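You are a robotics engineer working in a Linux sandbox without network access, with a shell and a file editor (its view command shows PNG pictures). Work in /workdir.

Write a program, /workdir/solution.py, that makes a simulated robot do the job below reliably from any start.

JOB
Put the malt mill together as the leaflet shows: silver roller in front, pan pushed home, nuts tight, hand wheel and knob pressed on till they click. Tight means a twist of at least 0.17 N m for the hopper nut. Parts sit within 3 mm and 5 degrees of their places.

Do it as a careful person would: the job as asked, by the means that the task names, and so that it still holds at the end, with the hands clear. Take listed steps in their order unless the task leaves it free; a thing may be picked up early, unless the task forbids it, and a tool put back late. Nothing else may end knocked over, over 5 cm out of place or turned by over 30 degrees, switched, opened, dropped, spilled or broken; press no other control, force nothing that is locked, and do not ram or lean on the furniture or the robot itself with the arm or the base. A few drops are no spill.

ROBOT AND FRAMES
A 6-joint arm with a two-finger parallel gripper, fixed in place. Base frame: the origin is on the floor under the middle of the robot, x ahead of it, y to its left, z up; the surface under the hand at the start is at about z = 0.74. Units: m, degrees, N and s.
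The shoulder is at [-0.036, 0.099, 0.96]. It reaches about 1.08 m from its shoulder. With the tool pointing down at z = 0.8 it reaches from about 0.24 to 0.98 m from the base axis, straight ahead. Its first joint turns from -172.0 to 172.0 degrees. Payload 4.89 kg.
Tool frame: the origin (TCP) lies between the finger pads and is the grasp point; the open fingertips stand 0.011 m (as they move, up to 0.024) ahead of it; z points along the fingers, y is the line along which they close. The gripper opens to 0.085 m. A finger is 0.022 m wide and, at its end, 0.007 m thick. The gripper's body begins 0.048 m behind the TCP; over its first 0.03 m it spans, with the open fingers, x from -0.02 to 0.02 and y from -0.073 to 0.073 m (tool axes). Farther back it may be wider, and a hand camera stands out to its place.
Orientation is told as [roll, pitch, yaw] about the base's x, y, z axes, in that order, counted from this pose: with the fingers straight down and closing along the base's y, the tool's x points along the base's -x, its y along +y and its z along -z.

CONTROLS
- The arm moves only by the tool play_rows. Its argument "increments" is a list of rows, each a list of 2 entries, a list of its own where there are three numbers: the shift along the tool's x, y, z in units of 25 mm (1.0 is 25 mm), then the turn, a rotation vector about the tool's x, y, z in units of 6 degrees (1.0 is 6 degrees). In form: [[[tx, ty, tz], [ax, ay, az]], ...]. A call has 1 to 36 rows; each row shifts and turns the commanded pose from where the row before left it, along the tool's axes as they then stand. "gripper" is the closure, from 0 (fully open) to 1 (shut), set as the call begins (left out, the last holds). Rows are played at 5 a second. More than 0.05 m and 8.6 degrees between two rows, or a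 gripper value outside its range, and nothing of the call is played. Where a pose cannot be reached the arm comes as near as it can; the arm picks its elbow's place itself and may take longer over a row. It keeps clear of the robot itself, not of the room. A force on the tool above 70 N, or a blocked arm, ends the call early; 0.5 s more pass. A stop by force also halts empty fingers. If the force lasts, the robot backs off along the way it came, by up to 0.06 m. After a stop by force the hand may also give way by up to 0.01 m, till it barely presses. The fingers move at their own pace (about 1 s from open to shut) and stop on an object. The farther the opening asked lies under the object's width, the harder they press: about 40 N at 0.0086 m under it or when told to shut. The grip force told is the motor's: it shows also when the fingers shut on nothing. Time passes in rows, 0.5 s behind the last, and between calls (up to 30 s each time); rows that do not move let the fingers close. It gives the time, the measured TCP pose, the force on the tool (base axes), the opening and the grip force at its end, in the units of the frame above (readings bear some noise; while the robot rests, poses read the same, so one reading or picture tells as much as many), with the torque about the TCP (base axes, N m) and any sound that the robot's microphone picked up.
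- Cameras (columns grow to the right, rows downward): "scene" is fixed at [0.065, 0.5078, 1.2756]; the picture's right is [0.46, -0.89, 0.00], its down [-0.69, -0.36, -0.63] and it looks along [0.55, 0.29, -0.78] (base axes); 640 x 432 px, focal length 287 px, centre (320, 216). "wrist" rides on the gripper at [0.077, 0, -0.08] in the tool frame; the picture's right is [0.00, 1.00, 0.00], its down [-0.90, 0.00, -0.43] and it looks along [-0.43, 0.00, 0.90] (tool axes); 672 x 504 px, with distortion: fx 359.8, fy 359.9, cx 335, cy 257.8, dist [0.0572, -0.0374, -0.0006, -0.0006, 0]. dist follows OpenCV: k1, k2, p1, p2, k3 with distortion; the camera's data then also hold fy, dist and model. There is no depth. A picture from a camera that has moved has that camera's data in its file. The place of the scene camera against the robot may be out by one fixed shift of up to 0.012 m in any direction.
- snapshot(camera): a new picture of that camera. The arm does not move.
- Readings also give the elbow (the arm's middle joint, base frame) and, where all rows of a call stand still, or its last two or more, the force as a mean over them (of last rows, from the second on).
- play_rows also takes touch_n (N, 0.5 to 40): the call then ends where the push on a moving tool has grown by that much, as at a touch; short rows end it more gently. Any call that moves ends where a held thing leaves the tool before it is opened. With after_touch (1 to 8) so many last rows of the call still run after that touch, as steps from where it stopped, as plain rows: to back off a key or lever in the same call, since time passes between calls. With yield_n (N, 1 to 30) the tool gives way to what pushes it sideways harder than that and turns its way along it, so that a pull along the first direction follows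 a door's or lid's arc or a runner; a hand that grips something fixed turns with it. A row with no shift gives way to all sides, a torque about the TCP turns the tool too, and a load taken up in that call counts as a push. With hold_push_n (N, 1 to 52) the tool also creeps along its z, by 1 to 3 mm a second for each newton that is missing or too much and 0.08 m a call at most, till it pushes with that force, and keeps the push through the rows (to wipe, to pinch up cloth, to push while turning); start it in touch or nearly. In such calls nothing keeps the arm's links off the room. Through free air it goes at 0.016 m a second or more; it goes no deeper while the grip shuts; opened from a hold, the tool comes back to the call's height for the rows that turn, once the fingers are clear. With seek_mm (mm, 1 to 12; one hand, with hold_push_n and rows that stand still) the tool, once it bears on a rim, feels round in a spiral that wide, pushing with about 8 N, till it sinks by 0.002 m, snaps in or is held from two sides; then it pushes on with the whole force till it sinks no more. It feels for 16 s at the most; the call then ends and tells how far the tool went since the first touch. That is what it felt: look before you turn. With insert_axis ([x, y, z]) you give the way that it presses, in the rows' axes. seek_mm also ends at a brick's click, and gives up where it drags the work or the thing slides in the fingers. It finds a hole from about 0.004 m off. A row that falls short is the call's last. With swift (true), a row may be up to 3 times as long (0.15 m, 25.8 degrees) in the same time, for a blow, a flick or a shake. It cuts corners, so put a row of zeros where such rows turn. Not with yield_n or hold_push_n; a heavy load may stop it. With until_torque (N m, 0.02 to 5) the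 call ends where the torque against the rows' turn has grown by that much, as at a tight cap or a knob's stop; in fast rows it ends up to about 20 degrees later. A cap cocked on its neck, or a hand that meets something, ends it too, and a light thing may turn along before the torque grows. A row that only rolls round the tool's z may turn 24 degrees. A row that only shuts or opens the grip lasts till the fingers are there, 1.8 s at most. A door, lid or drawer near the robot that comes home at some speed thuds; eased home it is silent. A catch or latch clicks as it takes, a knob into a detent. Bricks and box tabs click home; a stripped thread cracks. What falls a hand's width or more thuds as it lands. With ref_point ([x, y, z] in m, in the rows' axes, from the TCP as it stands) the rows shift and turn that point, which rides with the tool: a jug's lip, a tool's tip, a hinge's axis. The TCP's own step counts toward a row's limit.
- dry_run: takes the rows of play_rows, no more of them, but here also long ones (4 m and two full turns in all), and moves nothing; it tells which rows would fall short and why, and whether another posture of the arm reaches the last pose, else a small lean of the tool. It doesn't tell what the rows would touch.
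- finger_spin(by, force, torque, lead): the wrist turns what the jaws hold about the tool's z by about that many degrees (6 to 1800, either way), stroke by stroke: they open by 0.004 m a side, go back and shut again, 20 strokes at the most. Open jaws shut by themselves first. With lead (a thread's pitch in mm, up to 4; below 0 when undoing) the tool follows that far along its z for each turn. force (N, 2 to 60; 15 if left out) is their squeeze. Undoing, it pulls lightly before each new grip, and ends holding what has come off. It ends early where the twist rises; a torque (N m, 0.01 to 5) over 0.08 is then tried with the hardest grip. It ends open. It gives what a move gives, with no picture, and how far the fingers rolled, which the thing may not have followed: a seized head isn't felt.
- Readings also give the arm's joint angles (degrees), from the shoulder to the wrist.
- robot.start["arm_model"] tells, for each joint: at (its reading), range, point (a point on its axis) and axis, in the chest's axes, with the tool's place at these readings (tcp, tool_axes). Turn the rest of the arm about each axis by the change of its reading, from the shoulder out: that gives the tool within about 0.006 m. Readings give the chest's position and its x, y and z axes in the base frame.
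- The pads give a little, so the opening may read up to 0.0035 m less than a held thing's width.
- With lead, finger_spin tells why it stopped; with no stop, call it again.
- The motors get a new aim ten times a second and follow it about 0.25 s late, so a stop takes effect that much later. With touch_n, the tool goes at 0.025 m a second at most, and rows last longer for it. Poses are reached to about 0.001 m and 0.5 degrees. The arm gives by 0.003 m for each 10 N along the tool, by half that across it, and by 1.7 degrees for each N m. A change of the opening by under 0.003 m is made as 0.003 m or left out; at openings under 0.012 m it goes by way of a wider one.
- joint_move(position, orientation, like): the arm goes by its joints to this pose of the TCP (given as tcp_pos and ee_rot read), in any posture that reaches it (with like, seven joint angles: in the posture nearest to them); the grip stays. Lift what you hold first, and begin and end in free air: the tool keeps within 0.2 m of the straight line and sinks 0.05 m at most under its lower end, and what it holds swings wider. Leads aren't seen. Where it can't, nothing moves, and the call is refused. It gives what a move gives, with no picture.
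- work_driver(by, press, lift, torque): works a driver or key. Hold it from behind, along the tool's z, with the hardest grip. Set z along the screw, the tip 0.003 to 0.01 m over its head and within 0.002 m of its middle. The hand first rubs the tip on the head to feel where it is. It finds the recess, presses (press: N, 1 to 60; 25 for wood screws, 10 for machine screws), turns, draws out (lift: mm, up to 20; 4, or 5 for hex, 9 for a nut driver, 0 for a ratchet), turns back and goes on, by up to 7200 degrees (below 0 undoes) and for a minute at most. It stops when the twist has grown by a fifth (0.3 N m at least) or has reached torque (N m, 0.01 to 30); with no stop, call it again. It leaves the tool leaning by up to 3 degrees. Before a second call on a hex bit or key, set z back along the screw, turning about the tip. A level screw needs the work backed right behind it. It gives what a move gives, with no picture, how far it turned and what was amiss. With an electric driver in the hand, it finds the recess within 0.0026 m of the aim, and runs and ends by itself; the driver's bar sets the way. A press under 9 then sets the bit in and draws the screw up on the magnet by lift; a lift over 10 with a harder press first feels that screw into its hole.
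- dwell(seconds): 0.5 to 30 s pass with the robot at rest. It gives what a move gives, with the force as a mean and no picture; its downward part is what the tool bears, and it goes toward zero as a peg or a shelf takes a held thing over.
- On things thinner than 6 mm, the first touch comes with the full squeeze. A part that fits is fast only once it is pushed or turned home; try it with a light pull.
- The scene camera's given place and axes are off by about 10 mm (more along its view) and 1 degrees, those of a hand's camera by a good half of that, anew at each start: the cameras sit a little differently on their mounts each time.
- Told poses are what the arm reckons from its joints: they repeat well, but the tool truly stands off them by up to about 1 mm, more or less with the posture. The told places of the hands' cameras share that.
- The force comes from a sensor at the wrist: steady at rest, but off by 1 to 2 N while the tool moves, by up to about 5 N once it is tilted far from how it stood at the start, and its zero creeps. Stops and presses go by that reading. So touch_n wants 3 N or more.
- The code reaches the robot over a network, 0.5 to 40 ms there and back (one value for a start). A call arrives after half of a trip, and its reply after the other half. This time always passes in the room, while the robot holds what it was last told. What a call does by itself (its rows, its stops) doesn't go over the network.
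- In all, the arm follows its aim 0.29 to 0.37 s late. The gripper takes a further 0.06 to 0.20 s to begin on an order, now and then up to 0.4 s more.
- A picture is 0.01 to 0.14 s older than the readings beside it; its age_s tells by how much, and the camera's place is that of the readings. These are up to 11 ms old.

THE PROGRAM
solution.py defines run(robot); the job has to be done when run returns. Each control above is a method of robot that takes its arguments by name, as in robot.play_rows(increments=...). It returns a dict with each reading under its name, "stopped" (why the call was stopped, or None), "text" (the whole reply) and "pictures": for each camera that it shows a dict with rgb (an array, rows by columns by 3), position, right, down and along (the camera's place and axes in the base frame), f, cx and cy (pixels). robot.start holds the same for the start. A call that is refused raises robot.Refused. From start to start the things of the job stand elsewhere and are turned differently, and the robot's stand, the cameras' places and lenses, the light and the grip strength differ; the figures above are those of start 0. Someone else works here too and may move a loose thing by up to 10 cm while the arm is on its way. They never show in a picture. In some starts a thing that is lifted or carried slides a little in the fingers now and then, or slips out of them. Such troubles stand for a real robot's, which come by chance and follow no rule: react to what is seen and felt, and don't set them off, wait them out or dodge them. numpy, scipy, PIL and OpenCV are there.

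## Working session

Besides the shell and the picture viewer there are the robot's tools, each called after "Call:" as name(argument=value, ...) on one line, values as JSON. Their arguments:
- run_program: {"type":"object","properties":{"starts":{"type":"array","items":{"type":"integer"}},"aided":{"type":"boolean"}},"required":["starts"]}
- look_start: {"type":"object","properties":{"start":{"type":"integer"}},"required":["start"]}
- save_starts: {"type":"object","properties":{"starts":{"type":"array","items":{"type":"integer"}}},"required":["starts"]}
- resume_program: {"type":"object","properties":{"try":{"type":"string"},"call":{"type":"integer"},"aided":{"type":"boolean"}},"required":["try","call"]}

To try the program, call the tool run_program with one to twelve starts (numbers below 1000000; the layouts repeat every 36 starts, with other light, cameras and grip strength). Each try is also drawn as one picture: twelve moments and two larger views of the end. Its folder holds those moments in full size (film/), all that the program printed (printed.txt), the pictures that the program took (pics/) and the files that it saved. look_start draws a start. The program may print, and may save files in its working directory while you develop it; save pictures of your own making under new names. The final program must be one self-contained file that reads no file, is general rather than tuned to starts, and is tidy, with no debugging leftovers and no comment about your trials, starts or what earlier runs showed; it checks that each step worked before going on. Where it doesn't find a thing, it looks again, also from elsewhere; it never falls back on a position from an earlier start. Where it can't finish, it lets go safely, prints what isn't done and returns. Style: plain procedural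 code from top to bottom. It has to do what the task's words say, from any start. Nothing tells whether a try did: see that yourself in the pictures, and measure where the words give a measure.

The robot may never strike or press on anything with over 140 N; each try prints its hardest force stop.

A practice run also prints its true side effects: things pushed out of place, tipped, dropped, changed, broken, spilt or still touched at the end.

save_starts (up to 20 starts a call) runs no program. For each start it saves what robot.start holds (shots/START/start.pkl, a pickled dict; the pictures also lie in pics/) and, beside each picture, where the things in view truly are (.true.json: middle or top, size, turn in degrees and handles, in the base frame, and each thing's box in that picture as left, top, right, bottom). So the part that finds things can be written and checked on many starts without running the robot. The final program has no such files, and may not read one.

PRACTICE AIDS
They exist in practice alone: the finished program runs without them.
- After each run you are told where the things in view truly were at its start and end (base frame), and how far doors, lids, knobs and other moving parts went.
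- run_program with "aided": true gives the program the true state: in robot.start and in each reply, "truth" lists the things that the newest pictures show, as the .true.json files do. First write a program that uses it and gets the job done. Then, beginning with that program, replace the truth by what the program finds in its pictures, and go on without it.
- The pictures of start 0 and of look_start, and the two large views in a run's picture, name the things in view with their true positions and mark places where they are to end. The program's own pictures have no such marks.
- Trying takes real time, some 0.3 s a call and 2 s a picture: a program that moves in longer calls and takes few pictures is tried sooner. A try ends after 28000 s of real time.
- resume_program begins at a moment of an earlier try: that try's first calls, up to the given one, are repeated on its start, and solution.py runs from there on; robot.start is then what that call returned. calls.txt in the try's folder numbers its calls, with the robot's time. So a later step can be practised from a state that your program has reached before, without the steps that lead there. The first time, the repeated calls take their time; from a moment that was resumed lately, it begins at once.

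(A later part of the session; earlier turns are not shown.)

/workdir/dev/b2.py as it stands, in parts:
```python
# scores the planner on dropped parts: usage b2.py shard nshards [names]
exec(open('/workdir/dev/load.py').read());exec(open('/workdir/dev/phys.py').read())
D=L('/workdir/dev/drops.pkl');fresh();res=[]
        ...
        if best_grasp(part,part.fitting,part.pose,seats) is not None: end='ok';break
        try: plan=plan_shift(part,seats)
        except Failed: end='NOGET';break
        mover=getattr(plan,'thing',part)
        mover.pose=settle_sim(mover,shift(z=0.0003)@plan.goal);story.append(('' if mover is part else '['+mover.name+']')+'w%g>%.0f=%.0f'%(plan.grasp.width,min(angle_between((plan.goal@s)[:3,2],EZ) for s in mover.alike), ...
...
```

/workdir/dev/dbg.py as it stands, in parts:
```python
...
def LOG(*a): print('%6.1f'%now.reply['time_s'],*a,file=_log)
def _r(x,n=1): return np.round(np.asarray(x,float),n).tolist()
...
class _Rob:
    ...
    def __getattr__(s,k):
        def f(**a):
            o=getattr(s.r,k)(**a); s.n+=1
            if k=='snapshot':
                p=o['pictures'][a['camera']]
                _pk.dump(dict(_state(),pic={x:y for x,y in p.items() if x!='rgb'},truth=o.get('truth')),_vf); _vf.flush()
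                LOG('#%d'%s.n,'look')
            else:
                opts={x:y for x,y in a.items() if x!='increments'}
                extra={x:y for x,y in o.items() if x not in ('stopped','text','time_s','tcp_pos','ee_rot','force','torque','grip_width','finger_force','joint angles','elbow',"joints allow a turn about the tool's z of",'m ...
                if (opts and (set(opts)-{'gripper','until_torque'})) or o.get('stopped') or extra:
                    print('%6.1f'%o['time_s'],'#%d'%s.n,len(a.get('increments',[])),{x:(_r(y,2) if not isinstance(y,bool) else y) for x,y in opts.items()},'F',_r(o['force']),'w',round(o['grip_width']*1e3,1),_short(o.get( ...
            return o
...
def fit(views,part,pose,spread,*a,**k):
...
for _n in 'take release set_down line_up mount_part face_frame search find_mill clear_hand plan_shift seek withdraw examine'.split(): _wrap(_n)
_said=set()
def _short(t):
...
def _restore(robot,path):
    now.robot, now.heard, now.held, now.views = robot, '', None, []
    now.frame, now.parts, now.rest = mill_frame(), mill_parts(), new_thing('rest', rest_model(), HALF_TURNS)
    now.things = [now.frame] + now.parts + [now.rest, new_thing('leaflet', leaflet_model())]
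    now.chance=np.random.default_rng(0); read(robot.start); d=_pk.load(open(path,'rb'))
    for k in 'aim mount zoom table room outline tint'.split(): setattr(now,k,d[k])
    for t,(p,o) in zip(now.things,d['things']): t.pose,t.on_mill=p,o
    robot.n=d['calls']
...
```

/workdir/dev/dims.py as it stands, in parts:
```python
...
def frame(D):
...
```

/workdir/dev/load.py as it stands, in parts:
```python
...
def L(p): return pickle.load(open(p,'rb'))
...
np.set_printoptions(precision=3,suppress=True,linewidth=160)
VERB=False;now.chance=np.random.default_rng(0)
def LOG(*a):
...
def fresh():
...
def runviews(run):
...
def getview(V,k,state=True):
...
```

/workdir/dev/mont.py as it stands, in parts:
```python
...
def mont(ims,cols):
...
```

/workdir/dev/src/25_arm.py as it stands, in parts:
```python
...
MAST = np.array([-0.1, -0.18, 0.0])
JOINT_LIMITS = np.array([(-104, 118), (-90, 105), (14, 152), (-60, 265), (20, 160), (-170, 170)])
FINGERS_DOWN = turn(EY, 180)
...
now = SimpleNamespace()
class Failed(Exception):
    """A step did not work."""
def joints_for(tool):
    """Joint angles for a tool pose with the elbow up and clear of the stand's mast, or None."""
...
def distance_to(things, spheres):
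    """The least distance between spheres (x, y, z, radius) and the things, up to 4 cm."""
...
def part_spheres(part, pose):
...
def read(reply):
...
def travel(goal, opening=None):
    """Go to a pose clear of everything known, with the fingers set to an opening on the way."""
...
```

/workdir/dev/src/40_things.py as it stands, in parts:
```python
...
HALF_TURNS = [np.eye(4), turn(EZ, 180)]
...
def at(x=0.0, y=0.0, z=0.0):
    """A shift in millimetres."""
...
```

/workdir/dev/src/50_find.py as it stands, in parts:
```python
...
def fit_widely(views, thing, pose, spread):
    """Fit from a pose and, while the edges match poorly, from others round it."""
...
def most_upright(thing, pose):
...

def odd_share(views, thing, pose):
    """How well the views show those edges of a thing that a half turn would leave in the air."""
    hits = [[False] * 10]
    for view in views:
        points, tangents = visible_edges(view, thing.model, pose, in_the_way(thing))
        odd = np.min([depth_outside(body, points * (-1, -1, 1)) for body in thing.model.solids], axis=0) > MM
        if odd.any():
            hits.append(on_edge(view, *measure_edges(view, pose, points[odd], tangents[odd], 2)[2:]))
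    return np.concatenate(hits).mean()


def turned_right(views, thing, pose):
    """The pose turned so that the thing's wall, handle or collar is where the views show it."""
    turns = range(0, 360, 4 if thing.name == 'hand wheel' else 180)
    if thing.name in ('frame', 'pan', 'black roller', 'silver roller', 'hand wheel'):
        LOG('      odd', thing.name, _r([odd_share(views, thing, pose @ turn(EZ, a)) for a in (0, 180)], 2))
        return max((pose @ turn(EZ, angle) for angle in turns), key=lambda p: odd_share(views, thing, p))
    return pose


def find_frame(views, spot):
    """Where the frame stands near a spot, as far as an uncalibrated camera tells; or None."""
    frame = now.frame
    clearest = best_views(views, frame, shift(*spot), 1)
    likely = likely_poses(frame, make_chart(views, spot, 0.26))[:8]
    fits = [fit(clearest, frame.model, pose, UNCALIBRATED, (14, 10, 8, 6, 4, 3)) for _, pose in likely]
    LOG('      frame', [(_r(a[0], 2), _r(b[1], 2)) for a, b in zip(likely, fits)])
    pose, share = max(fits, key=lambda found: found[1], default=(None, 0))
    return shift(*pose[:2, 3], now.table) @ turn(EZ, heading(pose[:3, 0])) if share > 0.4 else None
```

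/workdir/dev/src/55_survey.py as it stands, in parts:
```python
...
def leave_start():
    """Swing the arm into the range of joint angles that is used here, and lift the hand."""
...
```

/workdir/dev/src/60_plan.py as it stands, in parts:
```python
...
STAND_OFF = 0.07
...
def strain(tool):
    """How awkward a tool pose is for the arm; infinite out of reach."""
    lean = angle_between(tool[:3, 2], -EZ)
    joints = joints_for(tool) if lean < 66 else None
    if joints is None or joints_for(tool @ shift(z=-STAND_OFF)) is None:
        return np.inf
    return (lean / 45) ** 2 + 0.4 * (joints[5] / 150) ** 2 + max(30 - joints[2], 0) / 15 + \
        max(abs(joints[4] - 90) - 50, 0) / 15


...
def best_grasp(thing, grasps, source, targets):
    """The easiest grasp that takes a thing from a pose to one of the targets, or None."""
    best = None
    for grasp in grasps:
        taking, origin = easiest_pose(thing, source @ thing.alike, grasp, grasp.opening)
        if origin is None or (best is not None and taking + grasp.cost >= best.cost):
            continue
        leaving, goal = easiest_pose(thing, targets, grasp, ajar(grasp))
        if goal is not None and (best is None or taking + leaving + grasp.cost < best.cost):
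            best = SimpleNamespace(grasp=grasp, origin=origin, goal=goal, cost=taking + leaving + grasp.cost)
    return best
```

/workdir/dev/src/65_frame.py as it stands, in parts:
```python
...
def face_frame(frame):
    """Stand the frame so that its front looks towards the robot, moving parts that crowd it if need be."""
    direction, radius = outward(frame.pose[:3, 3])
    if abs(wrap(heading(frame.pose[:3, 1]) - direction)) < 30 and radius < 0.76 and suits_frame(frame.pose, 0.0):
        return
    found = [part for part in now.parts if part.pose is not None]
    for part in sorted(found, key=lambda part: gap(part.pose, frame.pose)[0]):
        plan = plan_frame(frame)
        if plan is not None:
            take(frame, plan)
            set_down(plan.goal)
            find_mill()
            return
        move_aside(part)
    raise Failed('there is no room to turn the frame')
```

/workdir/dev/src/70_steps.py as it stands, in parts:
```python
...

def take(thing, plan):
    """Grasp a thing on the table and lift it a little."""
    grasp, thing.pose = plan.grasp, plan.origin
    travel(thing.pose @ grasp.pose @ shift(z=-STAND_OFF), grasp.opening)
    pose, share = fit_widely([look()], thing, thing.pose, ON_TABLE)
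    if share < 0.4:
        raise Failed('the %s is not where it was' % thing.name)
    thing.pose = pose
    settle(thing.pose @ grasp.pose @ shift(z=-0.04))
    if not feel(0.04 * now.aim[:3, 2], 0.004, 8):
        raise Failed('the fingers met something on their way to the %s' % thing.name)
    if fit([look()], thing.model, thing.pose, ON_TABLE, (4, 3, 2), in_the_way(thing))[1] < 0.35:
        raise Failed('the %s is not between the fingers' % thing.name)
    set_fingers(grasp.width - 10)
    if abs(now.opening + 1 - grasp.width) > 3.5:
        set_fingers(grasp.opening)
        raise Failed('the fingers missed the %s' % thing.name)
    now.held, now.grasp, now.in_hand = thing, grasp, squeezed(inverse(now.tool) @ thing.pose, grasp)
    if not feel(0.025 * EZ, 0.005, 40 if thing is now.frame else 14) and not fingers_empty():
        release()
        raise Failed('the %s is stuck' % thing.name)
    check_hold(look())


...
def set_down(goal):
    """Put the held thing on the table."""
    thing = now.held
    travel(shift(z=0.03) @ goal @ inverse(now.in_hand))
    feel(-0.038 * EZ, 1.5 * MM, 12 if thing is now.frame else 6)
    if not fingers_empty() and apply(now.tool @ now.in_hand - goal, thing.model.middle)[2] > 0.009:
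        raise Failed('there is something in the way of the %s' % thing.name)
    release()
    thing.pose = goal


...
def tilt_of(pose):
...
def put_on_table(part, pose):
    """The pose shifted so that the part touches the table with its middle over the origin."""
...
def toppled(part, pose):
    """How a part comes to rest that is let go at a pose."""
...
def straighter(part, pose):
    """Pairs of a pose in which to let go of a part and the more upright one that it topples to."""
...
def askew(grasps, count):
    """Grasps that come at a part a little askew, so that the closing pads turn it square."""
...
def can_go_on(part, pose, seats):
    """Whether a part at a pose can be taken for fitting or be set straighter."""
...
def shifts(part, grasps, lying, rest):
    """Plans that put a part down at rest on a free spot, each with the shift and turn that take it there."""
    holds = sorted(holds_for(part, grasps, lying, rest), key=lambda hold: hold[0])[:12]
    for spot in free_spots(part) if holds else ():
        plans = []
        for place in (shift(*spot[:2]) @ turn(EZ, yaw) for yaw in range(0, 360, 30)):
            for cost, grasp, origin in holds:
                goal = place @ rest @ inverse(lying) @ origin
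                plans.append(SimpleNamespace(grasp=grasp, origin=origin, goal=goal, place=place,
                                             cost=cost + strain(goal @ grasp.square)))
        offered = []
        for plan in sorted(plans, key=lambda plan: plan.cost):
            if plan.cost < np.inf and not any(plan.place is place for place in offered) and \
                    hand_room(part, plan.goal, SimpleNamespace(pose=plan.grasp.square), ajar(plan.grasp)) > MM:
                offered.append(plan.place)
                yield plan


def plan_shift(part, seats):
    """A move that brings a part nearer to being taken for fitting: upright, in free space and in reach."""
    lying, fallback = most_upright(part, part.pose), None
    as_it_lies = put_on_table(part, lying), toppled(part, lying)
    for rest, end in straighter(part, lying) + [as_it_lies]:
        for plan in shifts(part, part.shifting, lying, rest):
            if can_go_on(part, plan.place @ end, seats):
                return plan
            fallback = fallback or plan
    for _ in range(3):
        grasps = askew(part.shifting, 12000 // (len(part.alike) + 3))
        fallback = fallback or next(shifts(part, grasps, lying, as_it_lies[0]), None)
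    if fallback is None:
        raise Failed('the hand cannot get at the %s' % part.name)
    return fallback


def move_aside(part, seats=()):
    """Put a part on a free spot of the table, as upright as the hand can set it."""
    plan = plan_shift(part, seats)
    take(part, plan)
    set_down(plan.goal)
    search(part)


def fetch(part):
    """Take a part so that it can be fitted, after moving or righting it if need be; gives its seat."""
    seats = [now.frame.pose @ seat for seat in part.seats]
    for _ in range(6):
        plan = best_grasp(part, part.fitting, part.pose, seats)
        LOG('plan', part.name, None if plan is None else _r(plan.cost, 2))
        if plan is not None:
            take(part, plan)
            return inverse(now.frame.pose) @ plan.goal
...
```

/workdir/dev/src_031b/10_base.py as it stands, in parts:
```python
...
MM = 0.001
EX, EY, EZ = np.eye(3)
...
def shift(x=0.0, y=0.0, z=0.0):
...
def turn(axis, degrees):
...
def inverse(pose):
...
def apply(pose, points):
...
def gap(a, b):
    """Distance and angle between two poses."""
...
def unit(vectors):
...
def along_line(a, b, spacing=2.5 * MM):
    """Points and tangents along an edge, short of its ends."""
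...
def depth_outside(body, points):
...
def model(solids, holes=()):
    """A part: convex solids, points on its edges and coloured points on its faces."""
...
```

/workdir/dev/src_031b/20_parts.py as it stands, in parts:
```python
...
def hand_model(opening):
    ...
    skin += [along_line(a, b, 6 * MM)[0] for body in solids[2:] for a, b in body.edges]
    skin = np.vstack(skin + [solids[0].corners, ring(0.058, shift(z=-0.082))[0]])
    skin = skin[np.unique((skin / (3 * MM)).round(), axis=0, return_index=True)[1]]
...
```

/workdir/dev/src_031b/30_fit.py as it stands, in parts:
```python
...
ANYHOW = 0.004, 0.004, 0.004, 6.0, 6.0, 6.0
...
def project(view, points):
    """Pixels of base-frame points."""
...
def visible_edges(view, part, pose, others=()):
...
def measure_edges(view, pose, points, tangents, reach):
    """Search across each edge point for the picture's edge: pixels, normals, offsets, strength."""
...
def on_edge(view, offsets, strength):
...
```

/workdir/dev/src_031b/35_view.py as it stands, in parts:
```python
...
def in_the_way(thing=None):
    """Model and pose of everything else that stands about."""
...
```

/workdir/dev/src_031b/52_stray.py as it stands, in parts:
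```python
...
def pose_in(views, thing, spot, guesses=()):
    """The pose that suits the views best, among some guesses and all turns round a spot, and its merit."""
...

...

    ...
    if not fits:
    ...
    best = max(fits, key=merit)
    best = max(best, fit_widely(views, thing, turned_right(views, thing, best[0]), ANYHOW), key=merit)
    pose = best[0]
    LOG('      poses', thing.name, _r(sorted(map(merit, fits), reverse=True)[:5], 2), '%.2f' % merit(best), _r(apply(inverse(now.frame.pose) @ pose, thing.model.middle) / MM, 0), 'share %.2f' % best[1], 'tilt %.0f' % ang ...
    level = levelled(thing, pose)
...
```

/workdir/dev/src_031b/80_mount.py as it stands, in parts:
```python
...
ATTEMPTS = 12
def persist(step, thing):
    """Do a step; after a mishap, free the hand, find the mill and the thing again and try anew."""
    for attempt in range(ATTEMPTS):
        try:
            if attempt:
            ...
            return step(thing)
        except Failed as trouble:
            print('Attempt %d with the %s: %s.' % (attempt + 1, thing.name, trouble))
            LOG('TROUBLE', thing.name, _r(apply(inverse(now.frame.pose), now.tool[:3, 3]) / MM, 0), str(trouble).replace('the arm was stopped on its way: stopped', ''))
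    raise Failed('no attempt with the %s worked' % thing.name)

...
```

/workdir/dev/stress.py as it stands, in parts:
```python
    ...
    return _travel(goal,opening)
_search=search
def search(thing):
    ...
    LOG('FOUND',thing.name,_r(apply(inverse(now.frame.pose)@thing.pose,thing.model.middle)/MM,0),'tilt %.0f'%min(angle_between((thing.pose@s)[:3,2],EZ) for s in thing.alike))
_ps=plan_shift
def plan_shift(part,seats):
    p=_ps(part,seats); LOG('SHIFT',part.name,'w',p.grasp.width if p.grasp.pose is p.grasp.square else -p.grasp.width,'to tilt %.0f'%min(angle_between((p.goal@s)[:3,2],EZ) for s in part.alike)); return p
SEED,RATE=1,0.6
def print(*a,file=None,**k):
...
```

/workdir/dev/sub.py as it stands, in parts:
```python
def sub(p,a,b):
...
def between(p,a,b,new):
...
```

```bash
cd /workdir && cat > /tmp/p.py <<'EOF'
exec(open('dev/sub.py').read())
sub('25_arm.py',"(20, 160), (-170, 170)","(20, 141), (-170, 170)")
sub('20_parts.py',"""    skin = np.vstack(skin + [solids[0].corners""","""    skin += [along_line(a, b, 6 * MM)[0] * (1 / 3, 1, 1) for pad in solids[2::4] for a, b in pad.edges]
    skin = np.vstack(skin + [solids[0].corners""")
sub('60_plan.py','''    """How awkward a tool pose is for the arm; infinite out of reach."""''','''    """How awkward a tool pose is for the arm: more where it failed before, and infinite out of reach."""''')
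sub('60_plan.py','''    return (lean / 45) ** 2 + 0.4 * (joints[5] / 150) ** 2 + max(30 - joints[2], 0) / 15 + \\
        max(abs(joints[4] - 90) - 50, 0) / 15
''','''    mishaps = sum(np.all(np.less(gap(tool, other), (0.025, 25))) for other in now.mishaps)
    return (lean / 45) ** 2 + 0.4 * (joints[5] / 150) ** 2 + max(30 - joints[2], 0) / 15 + \\
        max(abs(joints[4] - 90) - 50, 0) / 15 + 0.7 * mishaps
''')
sub('70_steps.py','''    travel(thing.pose @ grasp.pose @ shift(z=-STAND_OFF), grasp.opening)
''','''    now.tried = [thing.pose @ grasp.pose]
    travel(thing.pose @ grasp.pose @ shift(z=-STAND_OFF), grasp.opening)
''')
sub('70_steps.py','''    thing = now.held
    travel(shift(z=0.03)''','''    thing, now.tried = now.held, [goal @ inverse(now.in_hand)]
    travel(shift(z=0.03)''')
sub('80_mount.py',"""        except Failed as trouble:
            print('Attempt""","""        except Failed as trouble:
            now.mishaps, now.tried = now.mishaps + now.tried, []
            print('Attempt""")
sub('80_mount.py',"""    for attempt in range(ATTEMPTS):
""","""    now.mishaps, now.tried = [], []
    for attempt in range(ATTEMPTS):
""")
between('70_steps.py','def plan_shift(','def fetch(','''def plan_shift(part, seats=()):
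    """A move that brings a part nearer to being taken for fitting: upright, in free space and in reach."""
    lying, fallback = most_upright(part, part.pose), None
    for rest, end in straighter(part, lying) + [(put_on_table(part, lying), toppled(part, lying))]:
        for plan in shifts(part, part.shifting, lying, rest):
            if can_go_on(part, plan.place @ end, seats):
                return plan
            fallback = fallback or plan
    return fallback


def plan_freeing(part):
    """For a part that is hemmed in: a move of a part beside it, or one with a grasp that is askew."""
    for other in now.parts:
        if other is not part and other.on_mill is None:
            plan = plan_shift(other) if distance_to([other], part_spheres(part.model, part.pose)) < 0.03 else None
            if plan is not None:
                return plan
    grasps = (askew(part.shifting, 12000 // (len(part.alike) + 3)) for _ in range(3))
    return next((plan for some in grasps for plan in shifts(part, some, part.pose, put_on_table(part, part.pose))), None)


def move_aside(part, seats=()):
    """Put a part on a free spot of the table, as upright as the hand can set it."""
    plan = plan_shift(part, seats) or plan_freeing(part)
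    if plan is None:
        raise Failed('the hand cannot get at the %s' % part.name)
    take(plan)
    set_down(plan.goal)
    search(plan.thing)


''')
sub('70_steps.py',"SimpleNamespace(grasp=grasp, origin=origin, goal=goal, place=place,","SimpleNamespace(thing=part, grasp=grasp, origin=origin, goal=goal, place=place,")
sub('60_plan.py',"best = SimpleNamespace(grasp=grasp, origin=origin, goal=goal, cost=taking + leaving + grasp.cost)","best = SimpleNamespace(thing=thing, grasp=grasp, origin=origin, goal=goal,\n                                   cost=taking + leaving + grasp.cost)")
sub('70_steps.py','''def take(thing, plan):
    """Grasp a thing on the table and lift it a little."""
    grasp, thing.pose = plan.grasp, plan.origin
''','''def take(plan):
    """Grasp a thing as planned and lift it a little."""
    thing, grasp = plan.thing, plan.grasp
    thing.pose = plan.origin
''')
sub('70_steps.py',"take(part, plan)","take(plan)")
sub('65_frame.py',"take(frame, plan)","take(plan)")
between('50_find.py','def odd_share(','def find_frame(','''def odd_share(views, thing, pose):
    """How well the views show those edges of a thing that tell one of its ends from the other."""
    hits = [[0.3] * 8]
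    for view in views:
        points, tangents = visible_edges(view, thing.model, pose, in_the_way(thing))
        odd = np.min([depth_outside(body, points * (-1, -1, 1)) for body in thing.model.solids], axis=0) > MM
        if thing.name == 'knob':
            odd = np.hypot(*points.T[:2]) < 6 * MM
        if odd.any():
            hits.append(on_edge(view, *measure_edges(view, pose, points[odd], tangents[odd], 2)[2:]))
    return np.concatenate(hits).mean()


def turned_right(views, thing, pose):
    """The pose turned so that the thing's wall, handle, collar or bore is where the views show it."""
    if thing.name == 'knob':
        turns = [np.eye(4), at(z=26) @ turn(EX, 180)]
    elif thing.name == 'hand wheel':
        turns = [turn(EZ, angle) for angle in range(0, 360, 4)]
    else:
        turns = HALF_TURNS if thing.name in ('frame', 'pan', 'black roller', 'silver roller') else [np.eye(4)]
    LOG('      odd', thing.name, _r([odd_share(views, thing, pose @ t) for t in turns[:2]], 2))
    return max(pose @ np.array(turns), key=lambda turned: odd_share(views, thing, turned))


''')
sub('52_stray.py',"""    best = max(best, fit_widely(views, thing, turned_right(views, thing, best[0]), ANYHOW), key=merit)
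""","""    best = max(best, fit_widely(views, thing, turned_right(views, thing, best[0]), ANYHOW), key=merit)
    best = fit(views, thing.model, turned_right(views, thing, best[0]), ANYHOW, (3, 2), in_the_way(thing))
""")
EOF
python3 /tmp/p.py; python3 - <<'EOF'
s=open('/workdir/dev/b2.py').read()
s=s.replace("""        try: plan=plan_shift(part,seats)
        except Failed: end='NOGET';break
""","""        plan=plan_shift(part,seats) or plan_freeing(part)
        if plan is None: end='NOGET';break
""");open('/workdir/dev/b2.py','w').write(s)
s=open('/workdir/dev/load.py').read()
s=s.replace("VERB=False;","VERB=False;now.mishaps=[];");open('/workdir/dev/load.py','w').write(s)
s=open('/workdir/dev/stress.py').read()
i=s.index('_ps=plan_shift');j=s.index('SEED,RATE=')
s=s[:i]+s[j:];open('/workdir/dev/stress.py','w').write(s)
s=open('/workdir/dev/dbg.py').read()
s=s.replace("_said=set()","""_take=take
def take(p):
    if hasattr(p,'place'): LOG('SHIFT',p.thing.name,'w',p.grasp.width if p.grasp.pose is p.grasp.square else -p.grasp.width,'to tilt %.0f'%tilt_of(most_upright(p.thing,p.goal)))
    _take(p)
_search=search
def search(thing):
    _search(thing)
    LOG('FOUND',thing.name,_r(apply(inverse(now.frame.pose)@thing.pose,thing.model.middle)/MM,0),'tilt %.0f'%tilt_of(most_upright(thing,thing.pose)))
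_said=set()""").replace("and not x.startswith('stopped')}","and not x.startswith('stop')}").replace("now.chance=np.random.default_rng(0);","now.chance=np.random.default_rng(0); now.mishaps=[];");open('/workdir/dev/dbg.py','w').write(s)
s=open('/workdir/dev/stress.py').read()
i=s.index('_search=search');j=s.index('SEED,RATE=')
s=s[:i]+s[j:];open('/workdir/dev/stress.py','w').write(s)
EOF
cat > /tmp/d.py <<'EOF'
exec(open('/workdir/dev/load.py').read())
import re
# knob end-for-end on logged close views
for run in sorted(glob.glob('/workdir/runs/03[12]*')):
    T=open(run+'/log.txt').read()
    if '> examine knob' not in T: continue
    V=runviews(run.split('/')[-1]);out=[]
    for s in T.split('> examine knob')[1:7]:
        ks=[int(x) for x in re.findall(r'#(\d+) look',s.split('poses knob')[0])]
        views=[getview(V,k) for k in ks];t=now.parts[10];t.pose=None
        m=re.search(r'FOUND knob \[(.*)\] tilt (\d+)',s)
        if not m: continue
        spot=apply(now.frame.pose,np.array(eval(m.group(1)))*MM);p,mer=pose_in(views,t,spot)
        out.append('old %s new %.0f %s'%(m.group(2),tilt_of(p),_r([odd_share(views,t,q) for q in (p,p@at(z=26)@turn(EX,180))],2)))
    print(run[-12:],'; '.join(out))
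EOF
python3 /tmp/d.py; dev/b2.sh 492,330,254,23,191,305,164,15 >/dev/null; cat /tmp/b.txt
```

```text
/031_start16 old 90 new 90 [0.56, 0.43]; old 0 new 0 [0.3, 0.05]
/031_start17 old 90 new 90 [0.71, 0.3]; old 0 new 180 [0.61, 0.3]; old 0 new 180 [0.53, 0.3]; old 0 new 180 [0.65, 0.3]; old 0 new 180 [0.59, 0.3]; old 0 new 180 [0.69, 0.3]
/031_start32 old 90 new 90 [0.3, 0.19]; old 0 new 0 [0.3, 0.07]
/031_start34 old 90 new 90 [0.3, 0.21]; old 0 new 0 [0.3, 0.09]
/031_start35 old 89 new 89 [0.3, 0.07]; old 0 new 0 [0.3, 0.07]
032_start106 old 0 new 0 [0.3, 0.07]
032_start107 old 87 new 87 [0.65, 0.21]; old 0 new 0 [0.3, 0.05]
032_start108 old 0 new 0 [0.3, 0.05]
032_start109 old 179 new 180 [0.71, 0.3]; old 180 new 180 [0.71, 0.3]; old 180 new 180 [0.73, 0.3]; old 90 new 90 [0.65, 0.59]; old 0 new 0 [0.3, 0.11]
032_start110 old 92 new 92 [0.12, 0.52]; old 179 new 179 [0.57, 0.3]; old 89 new 89 [0.43, 0.32]; old 178 new 0 [0.3, 0.05]; old 89 new 89 [0.62, 0.2]
15 ok 2 guard [-120 -4 12] t180 w45>180=180 w45>75=0 6s
23 NOGET 0 silver_roller [6 -38 72] t35  34s
164 ok 2 hand_wheel [175 7 13] t148 w80>148=148 w9>30=0 2s
191 ok 1 pan [-143 -122 28] t90 w41.7>30=0 1s
254 NOGET 0 lid [-29 129 15] t139  3s
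305 ok 1 pan [24 -112 33] t90 w41.7>30=0 0s
330 ok 3 silver_roller [8 -99 16] t2 [keeper]w22>0=0 [keeper]w22>0=0 w32>0=0 12s
492 ok 2 silver_roller [163 -135 16] t0 [keeper]w22>0=0 [keeper]w22>0=0 9s
```

```bash
cd /workdir && cat > /tmp/d.py <<'EOF'
exec(open('/workdir/dev/load.py').read())
import re
ims=[]
for run,i in [('031_start16',1),('032_start109',4),('032_start110',1),('032_start110',3),('032_start110',4),('031_start34',1)]:
    V=runviews(run);T=open(sorted(glob.glob('/workdir/runs/%s*'%run))[0]+'/log.txt').read()
    s=T.split('> examine knob')[i]
    ks=[int(x) for x in re.findall(r'#(\d+) look',s.split('poses knob')[0])]
    views=[getview(V,k) for k in ks];t=now.parts[10];t.pose=None
    m=re.search(r'FOUND knob \[(.*)\] tilt (\d+)',s)
    spot=apply(now.frame.pose,np.array(eval(m.group(1)))*MM);p,mer=pose_in(views,t,spot)
    for v in (views+views)[:3]:
        u,w=project(v,spot[None])[0].astype(int);im=cv2.resize(np.clip(v.rgb[w-40:w+40,u-40:u+40,::-1]*1.3,0,255).astype(np.uint8),None,fx=3,fy=3,interpolation=cv2.INTER_CUBIC)
        for z,c in (0,(255,0,255)),(26,(255,255,0)):
            q=(project(v,apply(p,[[0,0,z*MM]]))[0]-(u-40,w-40)+.5)*3;cv2.circle(im,tuple(q.astype(int).tolist()),2,c,-1)
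        ims.append(im)
cv2.imwrite('/workdir/dev/v.png',mont(ims,6))
EOF
python3 /tmp/d.py
```

```text
(no output)
```

View /workdir/dev/v.png

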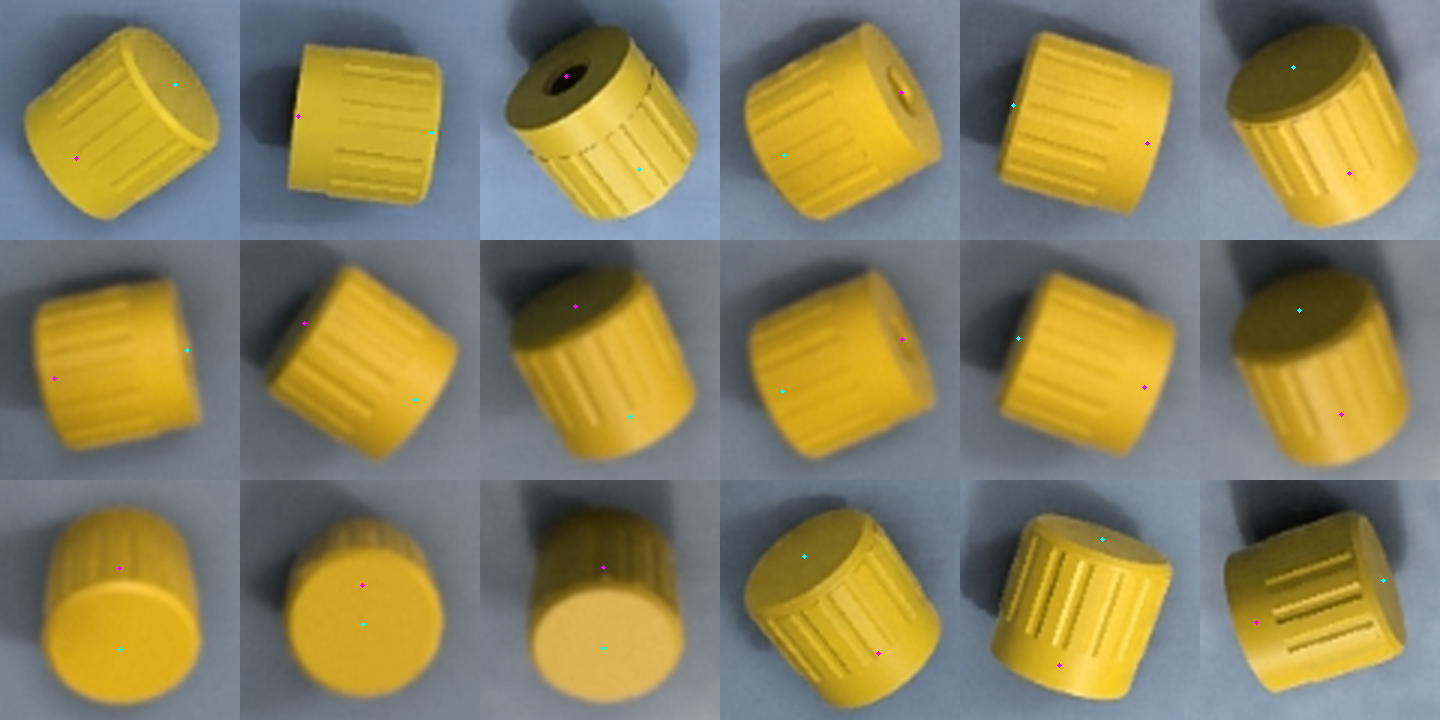

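```bash
cd /workdir && python3 - <<'EOF'
exec(open('dev/sub.py').read())
sub('50_find.py',"odd = np.hypot(*points.T[:2]) < 6 * MM","odd = (np.hypot(*points.T[:2]) < 6 * MM) & (unit(apply(inverse(pose), view.pose[:3, 3]))[2] < -0.4)")
EOF
cat > /tmp/d.py <<'EOF'
exec(open('/workdir/dev/load.py').read())
import re
for run in ['031_start16','032_start109','032_start110','031_start34']:
    T=open(sorted(glob.glob('/workdir/runs/%s*'%run))[0]+'/log.txt').read()
    V=runviews(run);out=[]
    for s in T.split('> examine knob')[1:7]:
        ks=[int(x) for x in re.findall(r'#(\d+) look',s.split('poses knob')[0])]
        views=[getview(V,k) for k in ks];t=now.parts[10];t.pose=None
        m=re.search(r'FOUND knob \[(.*)\] tilt (\d+)',s)
        spot=apply(now.frame.pose,np.array(eval(m.group(1)))*MM);p,mer=pose_in(views,t,spot)
        out.append('%.0f %s'%(tilt_of(p),_r([odd_share(views,t,q) for q in (p,p@at(z=26)@turn(EX,180))],2)))
    print(run[-12:],'; '.join(out))
# first move from every saved start
fresh();now.heard=''
class R:
    def play_rows(s,increments,**k): s.n=len(increments);assert all(np.linalg.norm(r[0])<2 and np.linalg.norm(r[1])<1.43 for r in increments);return d
now.robot=R()
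for s in sorted(int(p.split('/')[-1]) for p in glob.glob('/workdir/shots/*')):
    d=L('/workdir/shots/%d/start.pkl'%s);read(d);now.aim=now.tool;j=joints_for(now.aim);leave_start()
    if j is None or joints_for(now.aim) is None: print(s,now.robot.n,joints_for(now.aim),now.aim[:3,3])
EOF
python3 /tmp/d.py; sed -i 's/SEED,RATE=1,0.6/SEED,RATE=2,0.5/' dev/stress.py; dev/build.sh dev/dbg.py dev/stress.py
```

```text
031_start16 90 [0.56, 0.3]; 0 [0.3, 0.05]
032_start109 180 [0.71, 0.3]; 180 [0.71, 0.3]; 180 [0.73, 0.3]; 90 [0.3, 0.25]; 0 [0.3, 0.09]
032_start110 92 [0.3, 0.3]; 179 [0.55, 0.3]; 89 [0.3, 0.29]; 0 [0.3, 0.07]; 89 [0.43, 0.3]
031_start34 89 [0.25, 0.3]; 0 [0.3, 0.07]
2203 solution.pyTraceback (most recent call last):
  File "/tmp/d.py", line 19, in <module>
    d=L('/workdir/shots/%d/start.pkl'%s);read(d);now.aim=now.tool;j=joints_for(now.aim);leave_start()
                                                                                        ~~~~~~~~~~~^^
  File "/workdir/dev/src/55_survey.py", line 48, in leave_start
    raise Failed('the arm cannot leave its start')
Failed: the arm cannot leave its start
```

```bash
cd /workdir && sed -i 's/hits = \[\[0.3\] \* 8\]/hits = [[0.4] * 8]/' dev/src/50_find.py && cat > /tmp/d.py <<'EOF'
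exec(open('/workdir/dev/load.py').read())
fresh();now.heard=''
class R:
    def play_rows(s,increments,**k): s.n=len(increments);assert all(np.linalg.norm(r[0])<2 and np.linalg.norm(r[1])<1.43 for r in increments);return d
now.robot=R()
for s in sorted(int(p.split('/')[-1]) for p in glob.glob('/workdir/shots/*')):
    d=L('/workdir/shots/%d/start.pkl'%s);read(d);now.aim=now.tool;j=joints_for(now.aim)
    try: leave_start()
    except Failed: print(s,'FAILED',d['tcp_pos'],d['joint angles'],j,now.stop)
    if j is None or joints_for(now.aim) is None: print(s,now.robot.n,joints_for(now.aim),now.aim[:3,3])
EOF
python3 /tmp/d.py
```

```text
5 FAILED [-0.1031, 0.4268, 1.0234] [93.8, -5.0, 0.0, 112.5, 107.5, 89.9, 93.8] [ 93.801  -4.967 112.462 107.401  89.894  93.701] 
102 7 [-103.124    4.947   89.646   94.631   90.092 -113.024] [ 0.07  -0.544  1.11 ]
174 5 [-102.721    5.857   90.115   95.972   90.    -108.721] [ 0.073 -0.55   1.1  ]
210 7 [-102.053   38.925   43.522   82.353   90.034 -110.053] [ 0.033 -0.767  1.1  ]
642 8 [-103.096   -3.159   99.362   96.203   90.    -115.096] [ 0.085 -0.485  1.1  ]
```

```bash
cd /workdir && ls dev dev/src && wc -l dev/src/* && cat /tmp/d.py
```

```text
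dev:
b1.py
b2.py
b2.sh
b3.py
build.sh
cal0.pkl
cal17.pkl
crop.py
d1.py
d2.py
d3.py
dbg.py
dims.py
drops.pkl
e1.py
e2.py
e3.py
e4.py
e5.py
e6.py
e7.py
e7h.py
e8.py
e9.py
finds.py
geo.py
inhand.py
lay.py
lg.sh
lib0.py
load.py
mont.py
phys.py
raw.py
scenes0.png
scenes1.png
scenes2.png
show.py
src
src_030
src_031b
ssum.sh
stat.py
stress.py
sub.py
sum.sh
t1.py
t10.py
t11.py
t12.py
t13.py
t14.py
t15.py
t16.py
t2.py
t3.py
t4.py
t5.py
t6.py
t7.py
t8.py
t9.py
v.png
v1.png
v2.png

dev/src:
10_base.py
20_parts.py
25_arm.py
30_fit.py
35_view.py
40_things.py
50_find.py
52_stray.py
55_survey.py
60_plan.py
65_frame.py
70_steps.py
80_mount.py
  227 dev/src/10_base.py
  123 dev/src/20_parts.py
  281 dev/src/25_arm.py
  134 dev/src/30_fit.py
   83 dev/src/35_view.py
  137 dev/src/40_things.py
  265 dev/src/50_find.py
  111 dev/src/52_stray.py
  169 dev/src/55_survey.py
   61 dev/src/60_plan.py
   60 dev/src/65_frame.py
  238 dev/src/70_steps.py
  220 dev/src/80_mount.py
 2109 total
exec(open('/workdir/dev/load.py').read())
fresh();now.heard=''
class R:
    def play_rows(s,increments,**k): s.n=len(increments);assert all(np.linalg.norm(r[0])<2 and np.linalg.norm(r[1])<1.43 for r in increments);return d
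now.robot=R()
for s in sorted(int(p.split('/')[-1]) for p in glob.glob('/workdir/shots/*')):
    d=L('/workdir/shots/%d/start.pkl'%s);read(d);now.aim=now.tool;j=joints_for(now.aim)
    try: leave_start()
    except Failed: print(s,'FAILED',d['tcp_pos'],d['joint angles'],j,now.stop)
    if j is None or joints_for(now.aim) is None: print(s,now.robot.n,joints_for(now.aim),now.aim[:3,3])
```

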